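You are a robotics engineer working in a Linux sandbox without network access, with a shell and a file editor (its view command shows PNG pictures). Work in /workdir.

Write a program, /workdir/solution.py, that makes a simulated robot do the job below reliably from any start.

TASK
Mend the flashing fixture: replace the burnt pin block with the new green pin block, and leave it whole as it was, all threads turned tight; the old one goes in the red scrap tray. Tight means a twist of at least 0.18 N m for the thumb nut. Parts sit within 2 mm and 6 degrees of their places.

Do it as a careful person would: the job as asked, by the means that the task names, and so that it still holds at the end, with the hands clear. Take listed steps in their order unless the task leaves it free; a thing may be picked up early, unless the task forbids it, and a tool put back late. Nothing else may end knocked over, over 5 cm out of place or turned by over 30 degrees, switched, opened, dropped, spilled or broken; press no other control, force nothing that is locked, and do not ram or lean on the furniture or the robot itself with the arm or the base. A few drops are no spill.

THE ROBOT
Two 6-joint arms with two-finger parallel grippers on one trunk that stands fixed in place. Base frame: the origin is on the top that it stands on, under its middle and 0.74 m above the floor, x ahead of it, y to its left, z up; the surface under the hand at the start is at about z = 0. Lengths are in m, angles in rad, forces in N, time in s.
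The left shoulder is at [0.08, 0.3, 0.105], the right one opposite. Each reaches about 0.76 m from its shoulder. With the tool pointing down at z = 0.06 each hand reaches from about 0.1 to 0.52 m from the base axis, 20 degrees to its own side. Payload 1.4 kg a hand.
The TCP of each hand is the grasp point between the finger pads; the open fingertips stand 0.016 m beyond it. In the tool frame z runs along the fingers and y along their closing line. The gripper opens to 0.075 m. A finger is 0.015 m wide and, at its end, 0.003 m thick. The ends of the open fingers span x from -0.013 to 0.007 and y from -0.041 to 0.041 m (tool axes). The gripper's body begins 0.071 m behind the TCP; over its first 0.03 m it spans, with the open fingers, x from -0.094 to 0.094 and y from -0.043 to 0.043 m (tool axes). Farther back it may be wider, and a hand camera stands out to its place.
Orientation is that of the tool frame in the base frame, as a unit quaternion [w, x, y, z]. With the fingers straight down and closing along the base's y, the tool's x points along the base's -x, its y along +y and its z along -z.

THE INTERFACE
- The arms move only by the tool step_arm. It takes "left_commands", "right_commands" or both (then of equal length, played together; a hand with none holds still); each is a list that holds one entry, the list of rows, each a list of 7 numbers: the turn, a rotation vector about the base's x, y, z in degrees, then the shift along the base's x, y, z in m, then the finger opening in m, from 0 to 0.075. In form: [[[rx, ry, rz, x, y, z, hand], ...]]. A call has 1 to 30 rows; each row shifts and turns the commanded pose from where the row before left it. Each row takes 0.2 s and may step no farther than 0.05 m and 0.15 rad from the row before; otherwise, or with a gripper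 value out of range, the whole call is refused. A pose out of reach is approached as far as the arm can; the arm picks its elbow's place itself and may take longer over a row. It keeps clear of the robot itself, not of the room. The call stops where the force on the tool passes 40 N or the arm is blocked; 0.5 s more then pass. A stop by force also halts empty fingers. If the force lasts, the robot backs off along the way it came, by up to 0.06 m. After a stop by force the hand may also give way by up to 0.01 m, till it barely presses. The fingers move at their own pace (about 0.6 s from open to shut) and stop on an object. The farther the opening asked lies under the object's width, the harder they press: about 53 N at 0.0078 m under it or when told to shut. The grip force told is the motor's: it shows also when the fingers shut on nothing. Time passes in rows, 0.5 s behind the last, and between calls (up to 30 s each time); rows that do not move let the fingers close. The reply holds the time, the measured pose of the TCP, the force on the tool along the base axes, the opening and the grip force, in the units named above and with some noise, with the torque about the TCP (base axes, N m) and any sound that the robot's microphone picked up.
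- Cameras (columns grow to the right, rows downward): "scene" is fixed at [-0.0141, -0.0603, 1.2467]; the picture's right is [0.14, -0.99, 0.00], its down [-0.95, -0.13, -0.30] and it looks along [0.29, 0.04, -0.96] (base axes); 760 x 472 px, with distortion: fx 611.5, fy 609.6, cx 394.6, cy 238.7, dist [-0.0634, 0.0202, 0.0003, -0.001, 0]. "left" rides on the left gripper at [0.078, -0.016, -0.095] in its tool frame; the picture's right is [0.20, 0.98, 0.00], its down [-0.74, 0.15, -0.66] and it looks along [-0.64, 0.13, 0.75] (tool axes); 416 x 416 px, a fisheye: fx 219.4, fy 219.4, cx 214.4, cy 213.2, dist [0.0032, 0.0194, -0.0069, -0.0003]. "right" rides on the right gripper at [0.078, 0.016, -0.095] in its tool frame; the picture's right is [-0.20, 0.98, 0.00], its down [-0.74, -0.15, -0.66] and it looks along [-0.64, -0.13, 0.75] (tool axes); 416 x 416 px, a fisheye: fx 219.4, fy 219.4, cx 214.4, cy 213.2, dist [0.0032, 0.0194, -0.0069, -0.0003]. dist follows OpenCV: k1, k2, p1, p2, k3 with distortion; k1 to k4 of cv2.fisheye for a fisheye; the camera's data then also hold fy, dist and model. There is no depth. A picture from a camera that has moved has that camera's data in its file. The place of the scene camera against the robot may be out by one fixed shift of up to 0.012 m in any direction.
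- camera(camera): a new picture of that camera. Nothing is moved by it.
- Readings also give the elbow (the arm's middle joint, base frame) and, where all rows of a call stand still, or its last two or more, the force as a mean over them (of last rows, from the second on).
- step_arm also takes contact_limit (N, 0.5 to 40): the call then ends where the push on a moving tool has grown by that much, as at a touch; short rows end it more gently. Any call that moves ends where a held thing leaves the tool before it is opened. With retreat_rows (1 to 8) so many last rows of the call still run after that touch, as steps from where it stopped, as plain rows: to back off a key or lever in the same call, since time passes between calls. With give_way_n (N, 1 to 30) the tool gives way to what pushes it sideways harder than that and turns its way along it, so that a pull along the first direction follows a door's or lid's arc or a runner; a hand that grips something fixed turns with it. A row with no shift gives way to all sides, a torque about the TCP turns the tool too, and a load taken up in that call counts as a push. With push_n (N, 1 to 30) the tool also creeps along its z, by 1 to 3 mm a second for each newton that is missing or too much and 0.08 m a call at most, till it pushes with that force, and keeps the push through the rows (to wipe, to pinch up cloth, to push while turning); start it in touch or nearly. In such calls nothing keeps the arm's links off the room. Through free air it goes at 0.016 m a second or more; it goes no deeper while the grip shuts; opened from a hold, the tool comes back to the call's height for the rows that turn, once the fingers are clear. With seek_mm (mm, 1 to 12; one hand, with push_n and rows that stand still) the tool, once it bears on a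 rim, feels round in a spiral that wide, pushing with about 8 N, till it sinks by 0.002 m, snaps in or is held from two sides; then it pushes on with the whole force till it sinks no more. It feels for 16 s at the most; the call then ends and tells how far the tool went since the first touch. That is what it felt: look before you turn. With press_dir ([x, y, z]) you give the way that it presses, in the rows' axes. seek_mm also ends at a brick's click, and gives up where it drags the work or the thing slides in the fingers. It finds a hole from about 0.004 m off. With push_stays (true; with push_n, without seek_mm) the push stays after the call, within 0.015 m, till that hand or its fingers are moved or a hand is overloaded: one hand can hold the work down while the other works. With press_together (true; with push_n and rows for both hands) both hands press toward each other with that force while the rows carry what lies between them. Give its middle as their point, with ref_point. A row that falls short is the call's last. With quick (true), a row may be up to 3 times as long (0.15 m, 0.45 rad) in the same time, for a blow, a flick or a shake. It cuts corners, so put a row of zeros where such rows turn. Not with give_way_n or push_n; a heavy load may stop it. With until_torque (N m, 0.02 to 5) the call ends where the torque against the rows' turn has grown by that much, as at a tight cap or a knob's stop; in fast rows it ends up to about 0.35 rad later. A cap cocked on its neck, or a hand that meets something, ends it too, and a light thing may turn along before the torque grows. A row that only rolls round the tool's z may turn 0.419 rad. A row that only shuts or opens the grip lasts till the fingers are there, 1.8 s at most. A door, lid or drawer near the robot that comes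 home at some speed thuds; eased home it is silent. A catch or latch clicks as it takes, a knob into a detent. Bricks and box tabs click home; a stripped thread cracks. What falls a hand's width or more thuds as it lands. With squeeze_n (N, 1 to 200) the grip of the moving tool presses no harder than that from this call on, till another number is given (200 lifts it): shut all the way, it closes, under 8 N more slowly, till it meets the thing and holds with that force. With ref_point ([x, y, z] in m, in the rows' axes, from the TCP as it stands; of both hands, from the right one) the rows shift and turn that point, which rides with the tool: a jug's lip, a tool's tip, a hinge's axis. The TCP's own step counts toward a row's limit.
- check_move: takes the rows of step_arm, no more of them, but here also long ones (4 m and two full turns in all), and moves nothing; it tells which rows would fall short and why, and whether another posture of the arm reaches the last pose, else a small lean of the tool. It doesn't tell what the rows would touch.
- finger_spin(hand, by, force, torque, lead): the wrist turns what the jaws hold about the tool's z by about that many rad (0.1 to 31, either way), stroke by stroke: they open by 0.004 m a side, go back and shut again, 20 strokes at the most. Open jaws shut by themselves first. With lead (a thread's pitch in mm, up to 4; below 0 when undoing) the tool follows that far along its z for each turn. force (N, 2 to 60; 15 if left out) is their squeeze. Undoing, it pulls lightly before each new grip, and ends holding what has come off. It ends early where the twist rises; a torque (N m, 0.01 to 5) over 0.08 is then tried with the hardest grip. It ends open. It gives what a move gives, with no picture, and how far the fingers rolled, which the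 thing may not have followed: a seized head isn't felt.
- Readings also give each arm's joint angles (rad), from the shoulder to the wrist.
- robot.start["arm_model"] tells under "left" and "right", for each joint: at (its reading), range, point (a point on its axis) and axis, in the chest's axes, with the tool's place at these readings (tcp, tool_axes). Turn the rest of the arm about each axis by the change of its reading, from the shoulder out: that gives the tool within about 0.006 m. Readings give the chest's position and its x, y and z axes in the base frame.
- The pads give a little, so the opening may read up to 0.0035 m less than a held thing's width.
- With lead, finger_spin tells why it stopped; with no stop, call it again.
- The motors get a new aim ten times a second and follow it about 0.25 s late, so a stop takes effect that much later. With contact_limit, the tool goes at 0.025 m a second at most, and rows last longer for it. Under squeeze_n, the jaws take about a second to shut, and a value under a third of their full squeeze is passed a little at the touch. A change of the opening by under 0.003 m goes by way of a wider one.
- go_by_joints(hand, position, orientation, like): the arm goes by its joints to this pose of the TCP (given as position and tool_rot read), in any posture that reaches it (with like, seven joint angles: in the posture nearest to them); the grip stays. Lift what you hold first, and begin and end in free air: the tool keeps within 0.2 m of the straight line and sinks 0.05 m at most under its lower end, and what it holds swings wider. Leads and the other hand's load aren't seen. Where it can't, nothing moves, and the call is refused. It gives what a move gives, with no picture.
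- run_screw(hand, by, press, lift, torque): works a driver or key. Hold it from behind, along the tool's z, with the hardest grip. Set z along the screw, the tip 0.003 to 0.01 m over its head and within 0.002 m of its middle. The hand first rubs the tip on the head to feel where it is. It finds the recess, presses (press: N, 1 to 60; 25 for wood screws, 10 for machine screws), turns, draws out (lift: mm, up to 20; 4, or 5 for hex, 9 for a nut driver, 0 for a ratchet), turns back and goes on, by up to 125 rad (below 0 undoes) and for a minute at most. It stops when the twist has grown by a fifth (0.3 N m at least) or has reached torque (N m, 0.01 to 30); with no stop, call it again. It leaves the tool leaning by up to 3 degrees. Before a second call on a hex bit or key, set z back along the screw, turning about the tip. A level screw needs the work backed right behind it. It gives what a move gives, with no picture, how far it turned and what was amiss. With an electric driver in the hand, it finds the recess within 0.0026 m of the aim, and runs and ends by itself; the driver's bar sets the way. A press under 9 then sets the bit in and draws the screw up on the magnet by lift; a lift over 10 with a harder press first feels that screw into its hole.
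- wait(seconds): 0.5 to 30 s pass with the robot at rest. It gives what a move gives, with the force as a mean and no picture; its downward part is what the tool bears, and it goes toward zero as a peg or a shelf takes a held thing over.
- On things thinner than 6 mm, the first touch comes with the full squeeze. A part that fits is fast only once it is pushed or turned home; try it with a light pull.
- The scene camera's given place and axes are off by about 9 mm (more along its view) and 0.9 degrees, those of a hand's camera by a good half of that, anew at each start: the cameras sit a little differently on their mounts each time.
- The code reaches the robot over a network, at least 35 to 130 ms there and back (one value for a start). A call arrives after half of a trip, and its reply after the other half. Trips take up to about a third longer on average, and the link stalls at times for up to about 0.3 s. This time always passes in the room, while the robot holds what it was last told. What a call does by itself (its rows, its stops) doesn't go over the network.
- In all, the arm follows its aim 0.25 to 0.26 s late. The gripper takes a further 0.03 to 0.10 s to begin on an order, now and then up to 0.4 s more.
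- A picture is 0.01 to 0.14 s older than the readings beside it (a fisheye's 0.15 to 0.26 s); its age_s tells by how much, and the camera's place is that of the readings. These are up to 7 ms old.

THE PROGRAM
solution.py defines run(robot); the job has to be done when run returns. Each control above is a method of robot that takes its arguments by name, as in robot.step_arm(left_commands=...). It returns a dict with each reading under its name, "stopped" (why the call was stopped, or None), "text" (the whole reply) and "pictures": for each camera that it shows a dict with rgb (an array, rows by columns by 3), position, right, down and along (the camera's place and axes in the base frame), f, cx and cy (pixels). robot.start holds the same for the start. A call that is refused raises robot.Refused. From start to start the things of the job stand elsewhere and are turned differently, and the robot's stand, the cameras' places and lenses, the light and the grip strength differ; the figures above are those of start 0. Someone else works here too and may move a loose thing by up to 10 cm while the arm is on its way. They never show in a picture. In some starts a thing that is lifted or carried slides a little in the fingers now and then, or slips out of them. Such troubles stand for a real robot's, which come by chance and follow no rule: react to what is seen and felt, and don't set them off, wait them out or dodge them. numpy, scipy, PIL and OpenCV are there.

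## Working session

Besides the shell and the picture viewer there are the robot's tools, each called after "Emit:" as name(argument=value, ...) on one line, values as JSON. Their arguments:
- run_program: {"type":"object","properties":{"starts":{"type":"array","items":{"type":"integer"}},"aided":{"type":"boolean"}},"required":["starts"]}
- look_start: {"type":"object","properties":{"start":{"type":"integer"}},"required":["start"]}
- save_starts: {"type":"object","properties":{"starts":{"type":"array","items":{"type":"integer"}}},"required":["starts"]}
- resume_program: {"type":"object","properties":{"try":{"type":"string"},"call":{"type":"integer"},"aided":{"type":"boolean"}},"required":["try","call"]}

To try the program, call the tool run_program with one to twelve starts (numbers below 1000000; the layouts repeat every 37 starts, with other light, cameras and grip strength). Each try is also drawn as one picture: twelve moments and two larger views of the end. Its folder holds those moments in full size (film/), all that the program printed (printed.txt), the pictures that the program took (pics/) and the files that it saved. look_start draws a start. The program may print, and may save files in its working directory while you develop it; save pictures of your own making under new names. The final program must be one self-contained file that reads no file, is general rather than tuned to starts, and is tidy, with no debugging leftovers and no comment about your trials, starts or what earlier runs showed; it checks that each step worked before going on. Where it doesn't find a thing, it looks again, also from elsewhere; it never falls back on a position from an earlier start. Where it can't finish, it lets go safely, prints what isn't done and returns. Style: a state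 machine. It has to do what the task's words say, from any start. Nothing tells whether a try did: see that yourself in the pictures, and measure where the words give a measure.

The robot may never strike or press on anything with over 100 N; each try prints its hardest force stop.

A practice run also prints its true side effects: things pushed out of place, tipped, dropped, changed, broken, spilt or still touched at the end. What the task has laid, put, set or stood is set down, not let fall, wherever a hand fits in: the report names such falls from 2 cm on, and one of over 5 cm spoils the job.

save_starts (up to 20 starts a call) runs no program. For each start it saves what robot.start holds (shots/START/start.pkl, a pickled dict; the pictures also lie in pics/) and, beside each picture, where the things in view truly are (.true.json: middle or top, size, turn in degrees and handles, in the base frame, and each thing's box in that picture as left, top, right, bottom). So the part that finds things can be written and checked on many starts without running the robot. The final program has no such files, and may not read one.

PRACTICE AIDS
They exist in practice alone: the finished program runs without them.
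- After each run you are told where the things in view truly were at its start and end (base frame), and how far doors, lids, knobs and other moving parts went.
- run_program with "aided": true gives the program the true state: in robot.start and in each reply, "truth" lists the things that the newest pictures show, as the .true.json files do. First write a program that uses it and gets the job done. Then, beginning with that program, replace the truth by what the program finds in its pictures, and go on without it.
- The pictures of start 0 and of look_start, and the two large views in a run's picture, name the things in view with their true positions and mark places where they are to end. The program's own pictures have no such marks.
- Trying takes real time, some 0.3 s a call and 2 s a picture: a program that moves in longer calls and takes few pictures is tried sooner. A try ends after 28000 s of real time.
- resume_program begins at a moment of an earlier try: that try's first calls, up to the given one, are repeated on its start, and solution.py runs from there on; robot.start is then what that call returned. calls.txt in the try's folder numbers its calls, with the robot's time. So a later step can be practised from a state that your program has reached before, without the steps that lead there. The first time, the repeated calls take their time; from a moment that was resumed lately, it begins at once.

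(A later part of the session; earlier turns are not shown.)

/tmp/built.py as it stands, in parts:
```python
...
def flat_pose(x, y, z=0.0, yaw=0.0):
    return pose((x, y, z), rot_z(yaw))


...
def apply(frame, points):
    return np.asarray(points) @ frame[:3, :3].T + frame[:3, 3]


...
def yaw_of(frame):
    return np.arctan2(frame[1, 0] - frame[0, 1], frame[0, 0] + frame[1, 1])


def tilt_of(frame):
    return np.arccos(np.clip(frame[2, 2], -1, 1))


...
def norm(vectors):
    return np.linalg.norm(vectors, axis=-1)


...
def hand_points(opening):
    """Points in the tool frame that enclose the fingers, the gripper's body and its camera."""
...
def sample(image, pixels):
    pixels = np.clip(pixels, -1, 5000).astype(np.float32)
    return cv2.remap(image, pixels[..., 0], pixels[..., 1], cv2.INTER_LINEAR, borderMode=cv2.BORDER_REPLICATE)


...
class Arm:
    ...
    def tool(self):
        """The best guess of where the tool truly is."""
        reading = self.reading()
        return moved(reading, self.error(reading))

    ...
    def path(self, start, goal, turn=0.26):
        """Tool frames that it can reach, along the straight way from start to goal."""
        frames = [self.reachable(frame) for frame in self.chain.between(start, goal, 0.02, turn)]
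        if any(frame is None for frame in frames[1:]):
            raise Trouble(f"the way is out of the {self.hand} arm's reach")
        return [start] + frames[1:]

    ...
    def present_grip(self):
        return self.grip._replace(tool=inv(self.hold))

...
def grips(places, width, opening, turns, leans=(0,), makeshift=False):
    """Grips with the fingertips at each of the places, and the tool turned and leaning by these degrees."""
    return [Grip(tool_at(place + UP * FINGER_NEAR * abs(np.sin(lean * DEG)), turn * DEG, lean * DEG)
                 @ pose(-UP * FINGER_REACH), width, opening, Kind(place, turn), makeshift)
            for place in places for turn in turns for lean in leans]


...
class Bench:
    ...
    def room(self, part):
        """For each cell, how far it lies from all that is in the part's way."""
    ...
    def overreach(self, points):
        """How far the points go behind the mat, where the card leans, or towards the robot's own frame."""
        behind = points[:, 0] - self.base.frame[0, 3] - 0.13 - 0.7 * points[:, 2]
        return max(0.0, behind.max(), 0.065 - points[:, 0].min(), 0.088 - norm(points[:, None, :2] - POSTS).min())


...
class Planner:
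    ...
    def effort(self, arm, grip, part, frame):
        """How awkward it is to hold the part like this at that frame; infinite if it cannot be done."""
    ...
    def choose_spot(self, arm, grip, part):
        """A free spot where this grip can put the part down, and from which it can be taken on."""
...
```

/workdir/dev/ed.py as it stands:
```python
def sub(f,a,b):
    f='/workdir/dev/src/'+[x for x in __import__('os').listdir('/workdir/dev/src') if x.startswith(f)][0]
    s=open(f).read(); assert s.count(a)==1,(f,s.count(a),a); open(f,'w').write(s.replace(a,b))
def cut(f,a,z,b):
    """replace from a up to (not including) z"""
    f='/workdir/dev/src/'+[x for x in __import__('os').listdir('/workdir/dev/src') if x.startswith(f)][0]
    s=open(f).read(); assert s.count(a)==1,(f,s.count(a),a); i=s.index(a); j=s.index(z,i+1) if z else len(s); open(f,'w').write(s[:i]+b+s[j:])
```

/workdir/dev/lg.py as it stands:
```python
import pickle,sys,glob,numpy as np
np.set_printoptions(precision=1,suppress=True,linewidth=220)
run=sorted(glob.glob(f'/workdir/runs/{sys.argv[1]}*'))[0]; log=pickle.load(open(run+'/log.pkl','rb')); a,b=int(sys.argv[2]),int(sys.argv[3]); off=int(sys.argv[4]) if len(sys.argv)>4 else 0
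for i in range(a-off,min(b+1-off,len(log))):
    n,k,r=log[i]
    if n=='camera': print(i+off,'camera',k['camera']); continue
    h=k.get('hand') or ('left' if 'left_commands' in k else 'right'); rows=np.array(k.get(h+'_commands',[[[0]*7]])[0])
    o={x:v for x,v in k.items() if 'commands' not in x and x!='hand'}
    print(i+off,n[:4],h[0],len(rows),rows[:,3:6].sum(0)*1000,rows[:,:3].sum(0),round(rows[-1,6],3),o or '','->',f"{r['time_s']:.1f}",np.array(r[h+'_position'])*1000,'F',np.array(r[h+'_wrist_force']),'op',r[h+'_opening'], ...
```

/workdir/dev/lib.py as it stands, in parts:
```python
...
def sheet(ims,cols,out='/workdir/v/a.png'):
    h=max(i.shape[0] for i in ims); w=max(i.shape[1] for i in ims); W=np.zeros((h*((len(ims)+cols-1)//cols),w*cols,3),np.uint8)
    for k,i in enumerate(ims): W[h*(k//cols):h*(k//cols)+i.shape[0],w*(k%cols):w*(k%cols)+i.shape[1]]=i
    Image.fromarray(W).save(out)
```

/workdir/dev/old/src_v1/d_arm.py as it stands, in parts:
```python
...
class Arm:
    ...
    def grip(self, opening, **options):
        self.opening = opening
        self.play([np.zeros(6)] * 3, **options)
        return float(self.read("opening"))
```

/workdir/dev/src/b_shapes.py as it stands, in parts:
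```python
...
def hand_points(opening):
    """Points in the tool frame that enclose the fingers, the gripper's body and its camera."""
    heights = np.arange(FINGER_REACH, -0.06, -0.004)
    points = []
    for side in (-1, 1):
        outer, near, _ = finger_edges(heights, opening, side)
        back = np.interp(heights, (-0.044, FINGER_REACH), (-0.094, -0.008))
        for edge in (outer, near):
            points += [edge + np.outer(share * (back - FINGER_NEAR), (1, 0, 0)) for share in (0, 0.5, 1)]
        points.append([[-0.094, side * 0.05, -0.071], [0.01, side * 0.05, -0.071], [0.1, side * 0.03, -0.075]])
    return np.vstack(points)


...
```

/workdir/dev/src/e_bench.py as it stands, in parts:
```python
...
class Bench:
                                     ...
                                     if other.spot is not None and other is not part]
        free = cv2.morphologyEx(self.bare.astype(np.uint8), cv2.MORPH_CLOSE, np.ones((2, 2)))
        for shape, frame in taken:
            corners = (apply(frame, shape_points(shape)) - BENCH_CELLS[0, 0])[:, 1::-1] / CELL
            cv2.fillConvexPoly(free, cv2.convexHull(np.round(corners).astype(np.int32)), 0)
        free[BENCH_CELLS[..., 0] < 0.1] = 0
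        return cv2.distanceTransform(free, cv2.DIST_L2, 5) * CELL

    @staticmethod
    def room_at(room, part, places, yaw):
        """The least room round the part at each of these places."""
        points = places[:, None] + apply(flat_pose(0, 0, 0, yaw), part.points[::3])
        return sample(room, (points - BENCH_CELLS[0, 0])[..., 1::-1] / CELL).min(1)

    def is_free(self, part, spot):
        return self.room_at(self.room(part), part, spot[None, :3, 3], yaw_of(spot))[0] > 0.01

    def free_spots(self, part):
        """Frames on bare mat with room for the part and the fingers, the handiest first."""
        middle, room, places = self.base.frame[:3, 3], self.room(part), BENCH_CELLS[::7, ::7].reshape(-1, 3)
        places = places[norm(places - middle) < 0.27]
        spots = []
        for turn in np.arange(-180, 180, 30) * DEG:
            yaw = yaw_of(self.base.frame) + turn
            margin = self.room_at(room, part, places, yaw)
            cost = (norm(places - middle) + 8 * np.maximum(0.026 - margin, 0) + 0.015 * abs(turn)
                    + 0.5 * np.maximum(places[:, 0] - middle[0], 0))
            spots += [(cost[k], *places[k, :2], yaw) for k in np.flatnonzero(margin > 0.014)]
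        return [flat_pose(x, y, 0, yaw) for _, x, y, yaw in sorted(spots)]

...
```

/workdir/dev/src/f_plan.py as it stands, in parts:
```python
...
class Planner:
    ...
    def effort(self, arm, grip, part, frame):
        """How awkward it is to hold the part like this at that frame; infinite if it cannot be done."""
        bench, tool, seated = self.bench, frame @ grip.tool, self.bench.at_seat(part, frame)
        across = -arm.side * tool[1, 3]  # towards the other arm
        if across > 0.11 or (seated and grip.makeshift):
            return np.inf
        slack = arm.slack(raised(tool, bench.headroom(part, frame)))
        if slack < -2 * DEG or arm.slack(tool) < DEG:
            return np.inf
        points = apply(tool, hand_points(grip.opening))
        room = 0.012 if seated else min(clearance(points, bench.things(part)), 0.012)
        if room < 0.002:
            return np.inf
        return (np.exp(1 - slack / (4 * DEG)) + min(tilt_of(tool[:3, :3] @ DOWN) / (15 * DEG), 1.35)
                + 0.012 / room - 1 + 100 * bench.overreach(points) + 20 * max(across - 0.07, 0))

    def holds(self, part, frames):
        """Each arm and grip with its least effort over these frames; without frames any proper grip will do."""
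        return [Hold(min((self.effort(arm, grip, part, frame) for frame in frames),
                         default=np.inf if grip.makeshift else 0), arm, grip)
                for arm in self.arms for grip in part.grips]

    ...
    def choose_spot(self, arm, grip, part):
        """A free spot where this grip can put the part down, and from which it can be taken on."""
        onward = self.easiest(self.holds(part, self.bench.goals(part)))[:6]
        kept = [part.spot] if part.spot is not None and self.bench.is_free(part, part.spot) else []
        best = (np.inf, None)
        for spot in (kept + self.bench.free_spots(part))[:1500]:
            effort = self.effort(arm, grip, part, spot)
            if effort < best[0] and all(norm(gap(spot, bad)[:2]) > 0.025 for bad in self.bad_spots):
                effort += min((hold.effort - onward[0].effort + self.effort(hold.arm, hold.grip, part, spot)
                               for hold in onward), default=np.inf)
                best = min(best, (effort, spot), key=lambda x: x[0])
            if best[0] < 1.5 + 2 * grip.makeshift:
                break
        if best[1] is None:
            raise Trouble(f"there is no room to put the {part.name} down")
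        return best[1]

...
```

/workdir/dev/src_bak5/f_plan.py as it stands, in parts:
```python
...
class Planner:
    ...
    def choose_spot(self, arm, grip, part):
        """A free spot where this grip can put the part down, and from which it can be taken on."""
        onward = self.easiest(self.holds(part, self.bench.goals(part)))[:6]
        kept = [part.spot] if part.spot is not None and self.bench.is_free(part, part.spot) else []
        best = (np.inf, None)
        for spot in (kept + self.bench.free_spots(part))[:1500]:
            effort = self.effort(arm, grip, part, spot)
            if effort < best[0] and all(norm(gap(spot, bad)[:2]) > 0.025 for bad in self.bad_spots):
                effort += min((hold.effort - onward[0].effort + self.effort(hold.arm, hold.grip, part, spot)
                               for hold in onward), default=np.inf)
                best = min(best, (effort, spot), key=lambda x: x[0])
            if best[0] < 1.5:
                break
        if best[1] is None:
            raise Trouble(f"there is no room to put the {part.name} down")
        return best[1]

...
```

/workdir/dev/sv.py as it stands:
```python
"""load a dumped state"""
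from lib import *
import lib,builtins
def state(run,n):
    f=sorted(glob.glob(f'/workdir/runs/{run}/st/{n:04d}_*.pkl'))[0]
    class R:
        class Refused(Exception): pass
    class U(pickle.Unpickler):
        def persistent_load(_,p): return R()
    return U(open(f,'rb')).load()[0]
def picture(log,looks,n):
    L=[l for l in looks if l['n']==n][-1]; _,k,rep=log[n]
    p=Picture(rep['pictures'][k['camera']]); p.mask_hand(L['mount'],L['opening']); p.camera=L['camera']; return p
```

```bash
cd /workdir/dev; python3 - <<'EOF'
from ed import *
cut('e','''    @staticmethod
    def room_at''','''        middle, room, places''','''    @staticmethod
    def room_at(room, points, places, yaw):
        """The least room round these points of a part at each of the places."""
        points = places[:, None] + apply(flat_pose(0, 0, 0, yaw), points)
        return sample(room, (points - BENCH_CELLS[0, 0])[..., 1::-1] / CELL).min(1)

    def is_free(self, part, spot):
        return self.room_at(self.room(part), part.points, spot[None, :3, 3], yaw_of(spot))[0] > 0.01

    def free_spots(self, part, ways):
        """Frames on bare mat with room for the part and for a hand in these grips, the handiest first."""
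        hand = np.vstack([apply(grip.tool, hand_points(grip.opening)) for grip in ways])
        points = np.vstack([part.points[::3], hand[(hand[:, 2] < 0.012) & (norm(hand[:, :2]) > 0.07)]])
''')
sub('e','self.room_at(room, part, places, yaw)','self.room_at(room, points, places, yaw)')
sub('f','self.bench.free_spots(part))','self.bench.free_spots(part, (grip, part.grips[0])))')
sub('f','''            if best[0] < 1.5 + 2 * grip.makeshift:''','''            if best[0] < 1.5:''')
cut('f','''        return (np.exp(1 - slack''','''

    def holds''','''        lean = 0 if grip.makeshift or part.lie != UPRIGHT else tilt_of(tool[:3, :3] @ DOWN)
        return (np.exp(1 - slack / (4 * DEG)) + lean / (15 * DEG) + 0.012 / room - 1
                + 100 * bench.overreach(points) + 20 * max(across - 0.07, 0))''')
sub('b','''        points.append([[-0.094, side * 0.05, -0.071], [0.01, side * 0.05, -0.071], [0.1, side * 0.03, -0.075]])
''','''        points.append([[x, side * y, z] for x, y, z in ((-0.094, 0.05, -0.071), (0.01, 0.05, -0.071),
                                                        (0.1, 0.03, -0.075), (0.1, 0.03, -0.11))])
''')
EOF
sed -i "s/    if n=='camera': print(i+off,'camera',k\['camera'\]); continue/    if n in('camera','check_move'): print(i+off,n); continue/" lg.py
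python3 - <<'EOF'
import sys; sys.path.insert(0,'/workdir/dev')
from sv import *
job=state('026_start3',141); arm=job.arm; n=job.part; t=time.time()
n.spot=None; s=job.planner.choose_spot(arm,arm.present_grip(),n); print(s[:3,3],yaw_of(s)/DEG,time.time()-t,job.planner.effort(arm,arm.present_grip(),n,s))
job=state('026_start3',232); arm=job.arm; n=job.part; t=time.time()
n.spot=None; s=job.planner.choose_spot(arm,arm.present_grip(),n); print(s[:3,3],yaw_of(s)/DEG,time.time()-t,[round(h.effort,1) for h in job.planner.holds(n,[s]) if not h.grip.makeshift])
EOF
echo '{"stop":"sum(job.troubles.values())>=6 or max(job.visits.values())>=9"}' > cfg.json
```

```text
Traceback (most recent call last):
  File "<stdin>", line 4, in <module>
  File "/tmp/built.py", line 1360, in choose_spot
    raise Trouble(f"there is no room to put the {part.name} down")
lib.Trouble: there is no room to put the left thumb nut down
```

```bash
cd /workdir/dev; python3 - <<'EOF'
import sys; sys.path.insert(0,'/workdir/dev')
from sv import *
job=state('026_start3',141); arm=job.arm; n=job.part; b=job.bench; g=arm.present_grip()
for ways in ((g,),(n.grips[0],),(g,n.grips[0])):
    hand=np.vstack([apply(x.tool,hand_points(x.opening)) for x in ways]); h=hand[(hand[:,2]<.012)&(norm(hand[:,:2])>.07)]
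    sp=b.free_spots(n,ways); ef=[job.planner.effort(arm,g,n,s) for s in sp[:1500]]
    print(h.min(0),h.max(0),len(sp),np.isfinite(ef).sum(),min(ef))
print(g.tool)
sheet([np.stack([(b.room(n)*4000).clip(0,255)]*3,-1).astype(np.uint8)[::-1,::-1]],1)
EOF
```

```text
[-0.14 -0.03 -0.01] [-0.14  0.03 -0.01] 323 171 0.0002538132650897751
[ 0.07 -0.05  0.  ] [0.12 0.05 0.01] 19 5 3.4789185642219973Traceback (most recent call last):
  File "<stdin>", line 7, in <module>
ValueError: min() iterable argument is empty
```

View /workdir/v/a.png

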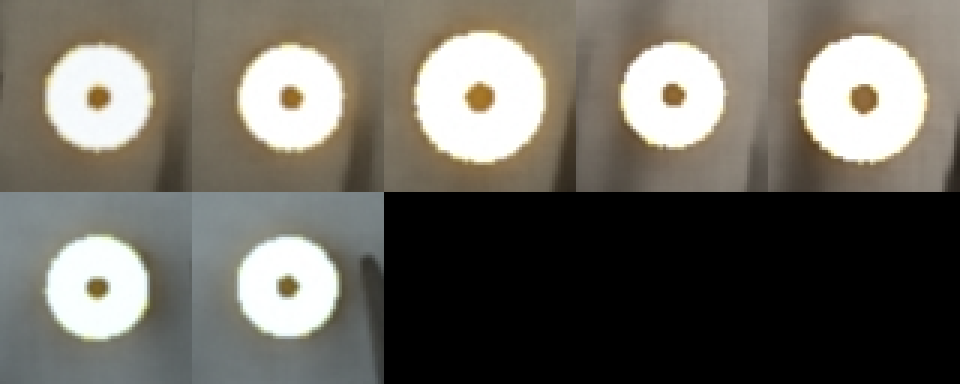

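```bash
cd /workdir/dev; python3 - <<'EOF'
from ed import *
sub('e','''    def free_spots(self, part, ways):
        """Frames on bare mat with room for the part and for a hand in these grips, the handiest first."""
        hand = np.vstack([apply(grip.tool, hand_points(grip.opening)) for grip in ways])
''','''    def free_spots(self, part, grip):
        """Frames on bare mat with room for the part and for the hand in this grip, the handiest first."""
        hand = apply(grip.tool, hand_points(grip.opening))
''')
sub('f','self.bench.free_spots(part, (grip, part.grips[0])))','self.bench.free_spots(part, grip))')
EOF
python3 - <<'EOF'
import sys; sys.path.insert(0,'/workdir/dev')
from sv import *
job=state('026_start3',141); arm=job.arm; n=job.part; t=time.time()
n.spot=None; s=job.planner.choose_spot(arm,arm.present_grip(),n); print(s[:3,3],yaw_of(s)/DEG,time.time()-t,job.planner.effort(arm,arm.present_grip(),n,s),[round(h.effort,1) for h in job.planner.holds(n,[s]) if not h.grip.makeshift])
job=state('026_start3',232); arm=job.arm; n=job.part; t=time.time()
n.spot=None; s=job.planner.choose_spot(arm,arm.present_grip(),n); print(s[:3,3],yaw_of(s)/DEG,time.time()-t,[round(h.effort,1) for h in job.planner.holds(n,[s]) if not h.grip.makeshift])
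EOF
cat cfg.json; cat ../solution.py
```

```text
[0.31 0.25 0.  ] 29.998867363720088 0.6085031032562256 0.005517363530629149 [np.float64(1.2), inf]
[ 0.17 -0.09  0.  ] -0.0011326362799082142 1.026616096496582 [inf, inf, np.float64(4.5), inf, inf, np.float64(1.3), np.float64(4.1), inf]
{"stop":"sum(job.troubles.values())>=6 or max(job.visits.values())>=9"}
import sys; sys.path.insert(0,'/workdir/dev')
import devrun
def run(robot):
    devrun.go(robot)
```

Emit:
run_program(starts=[1,42,49,50,51,52,54,55,56,57,58,59], aided=true)

```text
start 1: the program ran to its end; ended at 1255 s after 645 calls; force stops 0; side effects: none; picture: runs/027_start1/film.png
truly, at the start (base frame, m): green pin block middle [0.343, 0.194, 0.009], turned -99.0 degrees; nest plate middle [0.3, 0.04, 0.037], turned -90.0 degrees; reference board middle [0.3, 0.04, 0.041], turned -90.0 degrees; red bridge middle [0.3, 0.04, 0.05], turned -90.0 degrees; thumb nut middle [0.3, 0.096, 0.066], turned -90.0 degrees; thumb nut middle [0.3, -0.016, 0.066], turned -90.0 degrees; red scrap tray top [0.32, -0.156, 0.004], turned -59.0 degrees; white plug middle [0.351, 0.295, 0.005], turned -90.0 degrees; white plug middle [0.351, 0.341, 0.005], turned -90.0 degrees; blue plug middle [0.348, 0.395, 0.005], turned -90.0 degrees; blue plug middle [0.347, 0.441, 0.005], turned -90.0 degrees; red scrap tray middle [0.32, -0.156, 0.014], turned -59.0 degrees; docked watch head middle [0.469, 0.47, 0.051], turned -20.0 degrees; white lead middle [0.229, 0.318, 0.002]; red plug middle [0.348, 0.495, 0.005], turned -90.0 degrees; blue lead middle [0.229, 0.418, 0.002]
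truly, at the end (base frame, m): green pin block middle [0.3, 0.04, 0.027], turned -90.0 degrees; nest plate middle [0.3, 0.04, 0.037], turned -90.0 degrees; reference board middle [0.3, 0.04, 0.041], turned -82.0 degrees; red bridge middle [0.3, 0.04, 0.05], turned -90.0 degrees; thumb nut middle [0.3, 0.096, 0.066], turned -32.0 degrees; thumb nut middle [0.3, -0.016, 0.066], turned -53.0 degrees; burnt pin block middle [0.321, -0.157, 0.013], turned 31.0 degrees; red scrap tray top [0.32, -0.156, 0.004], turned -59.0 degrees; white plug middle [0.351, 0.295, 0.005], turned -90.0 degrees; white plug middle [0.351, 0.341, 0.005], turned -90.0 degrees; red scrap tray middle [0.32, -0.156, 0.014], turned -59.0 degrees; white lead middle [0.229, 0.318, 0.002]; fixture leaflet middle [0.541, -0.092, 0.133], turned -98.0 degrees; blue lead middle [0.229, 0.418, 0.002]; docked watch head middle [0.469, 0.562, 0.051], turned -20.0 degrees; red lead middle [0.229, 0.518, 0.002]
seat, nest plate: it stays 0.0359 m from its place
Done: the green pin block is fitted, both nuts are tight and the burnt block is in the tray.

start 42: the program ran to its end; ended at 1217 s after 619 calls; force stops 0; side effects: none; picture: runs/027_start42/film.png
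truly, at the start (base frame, m): green pin block middle [0.327, 0.204, 0.009], turned 120.0 degrees; nest plate middle [0.3, 0.04, 0.037], turned -90.0 degrees; reference board middle [0.3, 0.04, 0.041], turned -90.0 degrees; red bridge middle [0.3, 0.04, 0.05], turned -90.0 degrees; thumb nut middle [0.3, 0.096, 0.066], turned -90.0 degrees; thumb nut middle [0.3, -0.016, 0.066], turned -90.0 degrees; red scrap tray top [0.39, -0.157, 0.004], turned -98.0 degrees; white plug middle [0.351, 0.295, 0.005], turned -90.0 degrees; white plug middle [0.351, 0.341, 0.005], turned -90.0 degrees; blue plug middle [0.348, 0.395, 0.005], turned -90.0 degrees; red scrap tray middle [0.39, -0.157, 0.014], turned -98.0 degrees; blue plug middle [0.347, 0.441, 0.005], turned -90.0 degrees; docked watch head middle [0.469, 0.47, 0.051], turned -20.0 degrees; white lead middle [0.229, 0.318, 0.002]; red plug middle [0.348, 0.495, 0.005], turned -90.0 degrees; blue lead middle [0.229, 0.418, 0.002]
truly, at the end (base frame, m): green pin block middle [0.3, 0.04, 0.027], turned -90.0 degrees; nest plate middle [0.3, 0.04, 0.037], turned -90.0 degrees; reference board middle [0.3, 0.04, 0.041], turned -89.0 degrees; red bridge middle [0.3, 0.04, 0.05], turned -90.0 degrees; thumb nut middle [0.3, 0.096, 0.066], turned -111.0 degrees; thumb nut middle [0.3, -0.016, 0.066], turned 69.0 degrees; burnt pin block middle [0.394, -0.157, 0.013], turned -7.0 degrees; red scrap tray top [0.39, -0.157, 0.004], turned -98.0 degrees; white plug middle [0.351, 0.295, 0.005], turned -90.0 degrees; white plug middle [0.351, 0.341, 0.005], turned -90.0 degrees; red scrap tray middle [0.39, -0.157, 0.014], turned -98.0 degrees; white lead middle [0.229, 0.318, 0.002]; blue lead middle [0.229, 0.418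, 0.002]; red lead middle [0.229, 0.518, 0.002]; fixture leaflet middle [0.567, -0.025, 0.133], turned -90.0 degrees; wiring chart middle [0.637, 0.568, 0.144], turned -90.0 degrees
pick, green pin block: it does not show under the hand
seat, reference board: it stays 0.0035 m from its place
Done: the green pin block is fitted, both nuts are tight and the burnt block is in the tray.

start 49: the program ran to its end; ended at 1269 s after 618 calls; force stops 0; side effects: none; picture: runs/027_start49/film.png
truly, at the start (base frame, m): green pin block middle [0.448, 0.176, 0.009], turned -19.0 degrees; nest plate middle [0.35, -0.01, 0.037], turned -90.0 degrees; reference board middle [0.35, -0.01, 0.041], turned -90.0 degrees; red bridge middle [0.35, -0.01, 0.05], turned -90.0 degrees; thumb nut middle [0.35, 0.046, 0.066], turned -90.0 degrees; thumb nut middle [0.35, -0.066, 0.066], turned -90.0 degrees; burnt pin block middle [0.35, -0.01, 0.027], turned -90.0 degrees; red scrap tray top [0.335, -0.196, 0.004], turned -83.0 degrees; white plug middle [0.401, 0.291, 0.005], turned -90.0 degrees; white plug middle [0.401, 0.245, 0.005], turned -90.0 degrees; blue plug middle [0.398, 0.345, 0.005], turned -90.0 degrees; blue plug middle [0.397, 0.391, 0.005], turned -90.0 degrees; red scrap tray middle [0.335, -0.196, 0.014], turned -83.0 degrees; white lead middle [0.279, 0.268, 0.002]; docked watch head middle [0.519, 0.42, 0.051], turned -20.0 degrees; blue lead middle [0.279, 0.368, 0.002]
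truly, at the end (base frame, m): green pin block middle [0.35, -0.01, 0.027], turned -90.0 degrees; nest plate middle [0.35, -0.009, 0.037], turned -90.0 degrees; reference board middle [0.351, -0.009, 0.041], turned -90.0 degrees; red bridge middle [0.35, -0.01, 0.05], turned -90.0 degrees; thumb nut middle [0.35, 0.046, 0.066], turned 109.0 degrees; thumb nut middle [0.35, -0.066, 0.066], turned -74.0 degrees; burnt pin block middle [0.335, -0.195, 0.013], turned -83.0 degrees; red scrap tray top [0.335, -0.196, 0.004], turned -83.0 degrees; white plug middle [0.401, 0.291, 0.005], turned -90.0 degrees; white plug middle [0.401, 0.245, 0.005], turned -90.0 degrees; blue plug middle [0.398, 0.345, 0.005], turned -90.0 degrees; blue plug middle [0.397, 0.391, 0.005], turned -90.0 degrees; white lead middle [0.279, 0.268, 0.002]; red scrap tray middle [0.335, -0.196, 0.014], turned -83.0 degrees; blue lead middle [0.279, 0.368, 0.002]; red plug middle [0.398, 0.445, 0.005], turned -90.0 degrees
Done: the green pin block is fitted, both nuts are tight and the burnt block is in the tray.

start 50: the program ran to its end; ended at 1415 s after 726 calls; force stops 0; side effects: none; picture: runs/027_start50/film.png
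truly, at the start (base frame, m): green pin block middle [0.249, 0.211, 0.009], turned -135.0 degrees; nest plate middle [0.35, 0.04, 0.037], turned -90.0 degrees; reference board middle [0.35, 0.04, 0.041], turned -90.0 degrees; red bridge middle [0.35, 0.04, 0.05], turned -90.0 degrees; thumb nut middle [0.35, 0.096, 0.066], turned -90.0 degrees; thumb nut middle [0.35, -0.016, 0.066], turned -90.0 degrees; burnt pin block middle [0.35, 0.04, 0.027], turned -90.0 degrees; red scrap tray top [0.298, -0.176, 0.004], turned -59.0 degrees; white plug middle [0.401, 0.295, 0.005], turned -90.0 degrees; white plug middle [0.401, 0.341, 0.005], turned -90.0 degrees; blue plug middle [0.398, 0.395, 0.005], turned -90.0 degrees; white lead middle [0.279, 0.318, 0.002]; blue plug middle [0.397, 0.441, 0.005], turned -90.0 degrees; red scrap tray middle [0.298, -0.176, 0.014], turned -59.0 degrees; blue lead middle [0.279, 0.418, 0.002]; docked watch head middle [0.519, 0.47, 0.051], turned -20.0 degrees
truly, at the end (base frame, m): green pin block middle [0.35, 0.04, 0.027], turned -90.0 degrees; nest plate middle [0.35, 0.04, 0.037], turned -90.0 degrees; reference board middle [0.351, 0.04, 0.041], turned -90.0 degrees; red bridge middle [0.35, 0.04, 0.05], turned -90.0 degrees; thumb nut middle [0.35, 0.096, 0.066], turned -115.0 degrees; thumb nut middle [0.35, -0.016, 0.066], turned -40.0 degrees; burnt pin block middle [0.298, -0.177, 0.013], turned -149.0 degrees; red scrap tray top [0.298, -0.176, 0.004], turned -59.0 degrees; white plug middle [0.401, 0.295, 0.005], turned -90.0 degrees; white plug middle [0.401, 0.341, 0.005], turned -90.0 degrees; blue plug middle [0.398, 0.395, 0.005], turned -90.0 degrees; white lead middle [0.279, 0.318, 0.002]; red scrap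 tray middle [0.298, -0.176, 0.014], turned -59.0 degrees; blue plug middle [0.397, 0.441, 0.005], turned -90.0 degrees; blue lead middle [0.279, 0.418, 0.002]; red plug middle [0.398, 0.495, 0.005], turned -90.0 degrees
verify, reference board: it does not sit in its place
verify, reference board: it does not sit in its place
Done: the green pin block is fitted, both nuts are tight and the burnt block is in the tray.

start 51: the program ran to its end; ended at 1199 s after 610 calls; force stops 0; side effects: none; picture: runs/027_start51/film.png
truly, at the start (base frame, m): green pin block middle [0.367, -0.055, 0.009], turned 164.0 degrees; nest plate middle [0.3, 0.04, 0.037], turned -90.0 degrees; reference board middle [0.3, 0.04, 0.041], turned -90.0 degrees; red bridge middle [0.3, 0.04, 0.05], turned -90.0 degrees; thumb nut middle [0.3, 0.096, 0.066], turned -90.0 degrees; thumb nut middle [0.3, -0.016, 0.066], turned -90.0 degrees; red scrap tray top [0.258, -0.158, 0.004], turned -100.0 degrees; white plug middle [0.351, 0.295, 0.005], turned -90.0 degrees; white plug middle [0.351, 0.341, 0.005], turned -90.0 degrees; blue plug middle [0.348, 0.395, 0.005], turned -90.0 degrees; blue plug middle [0.347, 0.441, 0.005], turned -90.0 degrees; docked watch head middle [0.469, 0.47, 0.051], turned -20.0 degrees; white lead middle [0.229, 0.318, 0.002]; red scrap tray middle [0.258, -0.158, 0.014], turned -100.0 degrees; red plug middle [0.348, 0.495, 0.005], turned -90.0 degrees; blue lead middle [0.229, 0.418, 0.002]
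truly, at the end (base frame, m): green pin block middle [0.3, 0.04, 0.027], turned -90.0 degrees; nest plate middle [0.3, 0.04, 0.037], turned -90.0 degrees; reference board middle [0.301, 0.04, 0.041], turned -88.0 degrees; red bridge middle [0.3, 0.04, 0.05], turned -90.0 degrees; thumb nut middle [0.3, 0.096, 0.066], turned -133.0 degrees; thumb nut middle [0.3, -0.016, 0.066], turned -129.0 degrees; burnt pin block middle [0.261, -0.157, 0.013], turned -10.0 degrees; red scrap tray top [0.258, -0.158, 0.004], turned -100.0 degrees; white plug middle [0.351, 0.295, 0.005], turned -90.0 degrees; white plug middle [0.351, 0.341, 0.005], turned -90.0 degrees; blue plug middle [0.348, 0.395, 0.005], turned -90.0 degrees; blue plug middle [0.347, 0.441, 0.005], turned -90.0 degrees; docked watch head middle [0.469, 0.47, 0.051], turned -20.0 degrees; white lead middle [0.229, 0.318, 0.002]; red scrap tray middle [0.258, -0.158, 0.014], turned -100.0 degrees; red plug middle [0.348, 0.495, 0.005], turned -90.0 degrees
Done: the green pin block is fitted, both nuts are tight and the burnt block is in the tray.

start 52: the program ran to its end; ended at 1259 s after 635 calls; force stops 0; side effects: none; picture: runs/027_start52/film.png
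truly, at the start (base frame, m): green pin block middle [0.334, 0.152, 0.009], turned -129.0 degrees; nest plate middle [0.35, -0.01, 0.037], turned -90.0 degrees; reference board middle [0.35, -0.01, 0.041], turned -90.0 degrees; red bridge middle [0.35, -0.01, 0.05], turned -90.0 degrees; thumb nut middle [0.35, 0.046, 0.066], turned -90.0 degrees; thumb nut middle [0.35, -0.066, 0.066], turned -90.0 degrees; red scrap tray top [0.374, -0.182, 0.004], turned -89.0 degrees; white plug middle [0.401, 0.291, 0.005], turned -90.0 degrees; white plug middle [0.401, 0.245, 0.005], turned -90.0 degrees; blue plug middle [0.398, 0.345, 0.005], turned -90.0 degrees; blue plug middle [0.397, 0.391, 0.005], turned -90.0 degrees; red scrap tray middle [0.374, -0.182, 0.014], turned -89.0 degrees; white lead middle [0.279, 0.268, 0.002]; blue lead middle [0.279, 0.368, 0.002]; docked watch head middle [0.519, 0.42, 0.051], turned -20.0 degrees; red plug middle [0.398, 0.445, 0.005], turned -90.0 degrees
truly, at the end (base frame, m): nest plate middle [0.35, -0.01, 0.037], turned -90.0 degrees; reference board middle [0.35, -0.01, 0.041], turned -88.0 degrees; red bridge middle [0.35, -0.01, 0.05], turned -90.0 degrees; thumb nut middle [0.35, 0.046, 0.066], turned 51.0 degrees; thumb nut middle [0.35, -0.066, 0.066], turned 73.0 degrees; burnt pin block middle [0.377, -0.183, 0.013], turned -89.0 degrees; red scrap tray top [0.374, -0.182, 0.004], turned -89.0 degrees; white plug middle [0.401, 0.291, 0.005], turned -90.0 degrees; white plug middle [0.401, 0.245, 0.005], turned -90.0 degrees; blue plug middle [0.398, 0.345, 0.005], turned -90.0 degrees; blue plug middle [0.397, 0.391, 0.005], turned -90.0 degrees; white lead middle [0.279, 0.268, 0.002]; red scrap tray middle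 [0.374, -0.182, 0.014], turned -89.0 degrees; blue lead middle [0.279, 0.368, 0.002]; docked watch head middle [0.519, 0.42, 0.051], turned -20.0 degrees; red plug middle [0.398, 0.445, 0.005], turned -90.0 degrees
Done: the green pin block is fitted, both nuts are tight and the burnt block is in the tray.

start 54: the program ran to its end; ended at 853 s after 444 calls; force stops 0; side effects: none; picture: runs/027_start54/film.png
truly, at the start (base frame, m): green pin block middle [0.173, 0.227, 0.009], turned 19.0 degrees; nest plate middle [0.3, 0.04, 0.037], turned -90.0 degrees; reference board middle [0.3, 0.04, 0.041], turned -90.0 degrees; red bridge middle [0.3, 0.04, 0.05], turned -90.0 degrees; thumb nut middle [0.3, 0.096, 0.066], turned -90.0 degrees; thumb nut middle [0.3, -0.016, 0.066], turned -90.0 degrees; burnt pin block middle [0.3, 0.04, 0.027], turned -90.0 degrees; red scrap tray top [0.321, -0.166, 0.004], turned -120.0 degrees; white plug middle [0.351, 0.295, 0.005], turned -90.0 degrees; white plug middle [0.351, 0.341, 0.005], turned -90.0 degrees; blue plug middle [0.348, 0.395, 0.005], turned -90.0 degrees; blue plug middle [0.347, 0.441, 0.005], turned -90.0 degrees; red scrap tray middle [0.321, -0.166, 0.014], turned -120.0 degrees; docked watch head middle [0.469, 0.47, 0.051], turned -20.0 degrees; white lead middle [0.229, 0.318, 0.002]; red plug middle [0.348, 0.495, 0.005], turned -90.0 degrees
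truly, at the end (base frame, m): green pin block middle [0.3, 0.04, 0.027], turned -90.0 degrees; nest plate middle [0.3, 0.04, 0.037], turned -90.0 degrees; reference board middle [0.245, -0.09, 0.004], turned -101.0 degrees; red bridge middle [0.288, 0.18, 0.01], turned 0.0 degrees; thumb nut middle [0.182, -0.068, 0.007], turned 102.0 degrees; burnt pin block middle [0.324, -0.168, 0.013], turned -121.0 degrees; red scrap tray top [0.321, -0.166, 0.004], turned -120.0 degrees; red scrap tray middle [0.321, -0.166, 0.014], turned -120.0 degrees; fixture leaflet middle [0.567, -0.056, 0.133], turned -79.0 degrees; white plug middle [0.351, 0.295, 0.005], turned -90.0 degrees; white lead middle [0.229, 0.318, 0.002]; white plug middle [0.351, 0.341, 0.005], turned -90.0 degrees
grasp, reference board: the fingers have missed it
pick, reference board: it does not show under the hand
pick, reference board: it does not show under the hand

start 55: the program ran to its end; ended at 1160 s after 600 calls; force stops 0; side effects: none; picture: runs/027_start55/film.png
truly, at the start (base frame, m): green pin block middle [0.372, 0.149, 0.009], turned 109.0 degrees; nest plate middle [0.35, -0.01, 0.037], turned -90.0 degrees; reference board middle [0.35, -0.01, 0.041], turned -90.0 degrees; red bridge middle [0.35, -0.01, 0.05], turned -90.0 degrees; thumb nut middle [0.35, 0.046, 0.066], turned -90.0 degrees; thumb nut middle [0.35, -0.066, 0.066], turned -90.0 degrees; burnt pin block middle [0.35, -0.01, 0.027], turned -90.0 degrees; red scrap tray top [0.41, -0.192, 0.004], turned -74.0 degrees; white plug middle [0.401, 0.291, 0.005], turned -90.0 degrees; blue plug middle [0.398, 0.345, 0.005], turned -90.0 degrees; white plug middle [0.401, 0.245,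 0.005], turned -90.0 degrees; blue plug middle [0.397, 0.391, 0.005], turned -90.0 degrees; red scrap tray middle [0.41, -0.192, 0.014], turned -74.0 degrees; white lead middle [0.279, 0.268, 0.002]; blue lead middle [0.279, 0.368, 0.002]; docked watch head middle [0.519, 0.42, 0.051], turned -20.0 degrees
truly, at the end (base frame, m): green pin block middle [0.35, -0.01, 0.027], turned -90.0 degrees; nest plate middle [0.35, -0.01, 0.037], turned -90.0 degrees; reference board middle [0.35, -0.009, 0.041], turned -87.0 degrees; red bridge middle [0.35, -0.01, 0.05], turned -90.0 degrees; thumb nut middle [0.35, 0.046, 0.066], turned -14.0 degrees; thumb nut middle [0.35, -0.066, 0.066], turned 66.0 degrees; burnt pin block middle [0.411, -0.194, 0.013], turned 106.0 degrees; red scrap tray top [0.41, -0.192, 0.004], turned -74.0 degrees; white plug middle [0.401, 0.291, 0.005], turned -90.0 degrees; blue plug middle [0.398, 0.345, 0.005], turned -90.0 degrees; white plug middle [0.401, 0.245, 0.005], turned -90.0 degrees; red scrap tray middle [0.41, -0.192, 0.014], turned -74.0 degrees; docked watch head middle [0.519, 0.42, 0.051], turned -20.0 degrees; blue lead middle [0.279, 0.368, 0.002]; white lead middle [0.279, 0.268, 0.002]; docked watch head middle [0.519, 0.512, 0.051], turned -20.0 degrees
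the reference board does not show clearly in the fingers
Done: the green pin block is fitted, both nuts are tight and the burnt block is in the tray.

start 56: the program ran to its end; ended at 1158 s after 587 calls; force stops 0; side effects: none; picture: runs/027_start56/film.png
truly, at the start (base frame, m): green pin block middle [0.154, 0.09, 0.009], turned -65.0 degrees; nest plate middle [0.3, 0.04, 0.037], turned -90.0 degrees; reference board middle [0.3, 0.04, 0.041], turned -90.0 degrees; red bridge middle [0.3, 0.04, 0.05], turned -90.0 degrees; thumb nut middle [0.3, 0.096, 0.066], turned -90.0 degrees; thumb nut middle [0.3, -0.016, 0.066], turned -90.0 degrees; burnt pin block middle [0.3, 0.04, 0.027], turned -90.0 degrees; red scrap tray top [0.312, -0.167, 0.004], turned -90.0 degrees; white plug middle [0.351, 0.295, 0.005], turned -90.0 degrees; white plug middle [0.351, 0.341, 0.005], turned -90.0 degrees; blue plug middle [0.348, 0.395, 0.005], turned -90.0 degrees; red scrap tray middle [0.312, -0.167, 0.014], turned -90.0 degrees; blue plug middle [0.347, 0.441, 0.005], turned -90.0 degrees; docked watch head middle [0.469, 0.47, 0.051], turned -20.0 degrees; white lead middle [0.229, 0.318, 0.002]; red plug middle [0.348, 0.495, 0.005], turned -90.0 degrees
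truly, at the end (base frame, m): green pin block middle [0.3, 0.04, 0.027], turned -90.0 degrees; nest plate middle [0.3, 0.04, 0.037], turned -90.0 degrees; reference board middle [0.301, 0.04, 0.041], turned -91.0 degrees; red bridge middle [0.3, 0.04, 0.05], turned -90.0 degrees; thumb nut middle [0.3, 0.096, 0.066], turned 153.0 degrees; thumb nut middle [0.3, -0.016, 0.066], turned -71.0 degrees; burnt pin block middle [0.316, -0.167, 0.013], turned -1.0 degrees; red scrap tray top [0.312, -0.167, 0.004], turned -90.0 degrees; white plug middle [0.351, 0.295, 0.005], turned -90.0 degrees; white plug middle [0.351, 0.341, 0.005], turned -90.0 degrees; blue plug middle [0.348, 0.395, 0.005], turned -90.0 degrees; red scrap tray middle [0.312, -0.167, 0.014], turned -90.0 degrees; blue plug middle [0.347, 0.441, 0.005], turned -90.0 degrees; docked watch head middle [0.469, 0.47, 0.051], turned -20.0 degrees; white lead middle [0.229, 0.318, 0.002]; red plug middle [0.348, 0.495, 0.005], turned -90.0 degrees
Done: the green pin block is fitted, both nuts are tight and the burnt block is in the tray.

start 57: the program ran to its end; ended at 1274 s after 649 calls; force stops 0; side effects: none; picture: runs/027_start57/film.png
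truly, at the start (base frame, m): green pin block middle [0.358, 0.212, 0.009], turned -161.0 degrees; nest plate middle [0.35, 0.04, 0.037], turned -90.0 degrees; reference board middle [0.35, 0.04, 0.041], turned -90.0 degrees; red bridge middle [0.35, 0.04, 0.05], turned -90.0 degrees; thumb nut middle [0.35, 0.096, 0.066], turned -90.0 degrees; thumb nut middle [0.35, -0.016, 0.066], turned -90.0 degrees; red scrap tray top [0.436, -0.168, 0.004], turned -118.0 degrees; white plug middle [0.401, 0.295, 0.005], turned -90.0 degrees; white plug middle [0.401, 0.341, 0.005], turned -90.0 degrees; blue plug middle [0.398, 0.395, 0.005], turned -90.0 degrees; white lead middle [0.279, 0.318, 0.002]; red scrap tray middle [0.436, -0.168, 0.014], turned -118.0 degrees; blue plug middle [0.397, 0.441, 0.005], turned -90.0 degrees; blue lead middle [0.279, 0.418, 0.002]; docked watch head middle [0.519, 0.47, 0.051], turned -20.0 degrees; red plug middle [0.398, 0.495, 0.005], turned -90.0 degrees
truly, at the end (base frame, m): nest plate middle [0.35, 0.04, 0.037], turned -90.0 degrees; reference board middle [0.35, 0.039, 0.041], turned -91.0 degrees; red bridge middle [0.35, 0.04, 0.05], turned -90.0 degrees; thumb nut middle [0.35, 0.096, 0.066], turned 146.0 degrees; thumb nut middle [0.35, -0.016, 0.066], turned 93.0 degrees; burnt pin block middle [0.442, -0.169, 0.013], turned -28.0 degrees; red scrap tray top [0.436, -0.168, 0.004], turned -118.0 degrees; white plug middle [0.401, 0.295, 0.005], turned -90.0 degrees; white plug middle [0.401, 0.341, 0.005], turned -90.0 degrees; blue plug middle [0.398, 0.395, 0.005], turned -90.0 degrees; white lead middle [0.279, 0.318, 0.002]; red scrap tray middle [0.436, -0.168, 0.014], turned -118.0 degrees; blue plug middle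 [0.397, 0.441, 0.005], turned -90.0 degrees; blue lead middle [0.279, 0.418, 0.002]; red plug middle [0.398, 0.495, 0.005], turned -90.0 degrees; red lead middle [0.279, 0.518, 0.002]
verify, reference board: it does not sit in its place
Done: the green pin block is fitted, both nuts are tight and the burnt block is in the tray.

start 58: the program ran to its end; ended at 1207 s after 621 calls; force stops 0; side effects: none; picture: runs/027_start58/film.png
truly, at the start (base frame, m): green pin block middle [0.42, -0.108, 0.009], turned 40.0 degrees; nest plate middle [0.3, -0.01, 0.037], turned -90.0 degrees; reference board middle [0.3, -0.01, 0.041], turned -90.0 degrees; red bridge middle [0.3, -0.01, 0.05], turned -90.0 degrees; thumb nut middle [0.3, 0.046, 0.066], turned -90.0 degrees; thumb nut middle [0.3, -0.066, 0.066], turned -90.0 degrees; red scrap tray top [0.345, -0.241, 0.004], turned -90.0 degrees; white plug middle [0.351, 0.291, 0.005], turned -90.0 degrees; blue plug middle [0.348, 0.345, 0.005], turned -90.0 degrees; white plug middle [0.351, 0.245, 0.005], turned -90.0 degrees; red scrap tray middle [0.345, -0.241, 0.014], turned -90.0 degrees; docked watch head middle [0.469, 0.42, 0.051], turned -20.0 degrees; blue plug middle [0.347, 0.391, 0.005], turned -90.0 degrees; red plug middle [0.348, 0.445, 0.005], turned -90.0 degrees; white lead middle [0.229, 0.268, 0.002]; blue lead middle [0.229, 0.368, 0.002]
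truly, at the end (base frame, m): nest plate middle [0.3, -0.01, 0.037], turned -90.0 degrees; reference board middle [0.301, -0.01, 0.041], turned -90.0 degrees; red bridge middle [0.3, -0.01, 0.05], turned -90.0 degrees; thumb nut middle [0.3, 0.046, 0.066], turned -67.0 degrees; thumb nut middle [0.3, -0.066, 0.066], turned 15.0 degrees; burnt pin block middle [0.348, -0.24, 0.013], turned 0.0 degrees; red scrap tray top [0.345, -0.241, 0.004], turned -90.0 degrees; white plug middle [0.351, 0.291, 0.005], turned -90.0 degrees; red scrap tray middle [0.345, -0.241, 0.014], turned -90.0 degrees; white plug middle [0.351, 0.245, 0.005], turned -90.0 degrees; white lead middle [0.229, 0.268, 0.002]; blue lead middle [0.229, 0.368, 0.002]; red lead middle [0.229, 0.468, 0.002]; fixture leaflet middle [0.603, -0.108, 0.133], turned -95.0 degrees; wiring chart middle [0.637, 0.518, 0.144], turned -90.0 degrees
Done: the green pin block is fitted, both nuts are tight and the burnt block is in the tray.

start 59: the program ran to its end; ended at 1326 s after 684 calls; force stops 0; side effects: none; picture: runs/027_start59/film.png
truly, at the start (base frame, m): green pin block middle [0.361, 0.174, 0.009], turned 103.0 degrees; nest plate middle [0.3, 0.04, 0.037], turned -90.0 degrees; reference board middle [0.3, 0.04, 0.041], turned -90.0 degrees; red bridge middle [0.3, 0.04, 0.05], turned -90.0 degrees; thumb nut middle [0.3, 0.096, 0.066], turned -90.0 degrees; thumb nut middle [0.3, -0.016, 0.066], turned -90.0 degrees; red scrap tray top [0.288, -0.173, 0.004], turned -86.0 degrees; white plug middle [0.351, 0.295, 0.005], turned -90.0 degrees; white plug middle [0.351, 0.341, 0.005], turned -90.0 degrees; blue plug middle [0.348, 0.395, 0.005], turned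 -90.0 degrees; blue plug middle [0.347, 0.441, 0.005], turned -90.0 degrees; docked watch head middle [0.469, 0.47, 0.051], turned -20.0 degrees; red scrap tray middle [0.288, -0.173, 0.014], turned -86.0 degrees; white lead middle [0.229, 0.318, 0.002]; red plug middle [0.348, 0.495, 0.005], turned -90.0 degrees; blue lead middle [0.229, 0.418, 0.002]
truly, at the end (base frame, m): green pin block middle [0.3, 0.04, 0.027], turned -90.0 degrees; nest plate middle [0.3, 0.039, 0.037], turned -90.0 degrees; reference board middle [0.3, 0.039, 0.041], turned -90.0 degrees; red bridge middle [0.3, 0.04, 0.05], turned -90.0 degrees; thumb nut middle [0.3, 0.096, 0.066], turned -90.0 degrees; thumb nut middle [0.3, -0.016, 0.066], turned 52.0 degrees; burnt pin block middle [0.291, -0.172, 0.013], turned 3.0 degrees; red scrap tray top [0.288, -0.173, 0.004], turned -86.0 degrees; white plug middle [0.351, 0.295, 0.005], turned -90.0 degrees; white plug middle [0.351, 0.341, 0.005], turned -90.0 degrees; blue plug middle [0.348, 0.395, 0.005], turned -90.0 degrees; blue plug middle [0.347, 0.441, 0.005], turned -90.0 degrees; red scrap tray middle [0.288, -0.173, 0.014], turned -86.0 degrees; white lead middle [0.229, 0.318, 0.002]; docked watch head middle [0.469, 0.47, 0.051], turned -20.0 degrees; blue lead middle [0.229, 0.418, 0.002]
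unscrew, left thumb nut: the left hand is held off its place
pick, red bridge: the left arm did not get through: out of reach
verify, reference board: it does not sit in its place
Done: the green pin block is fitted, both nuts are tight and the burnt block is in the tray.
```

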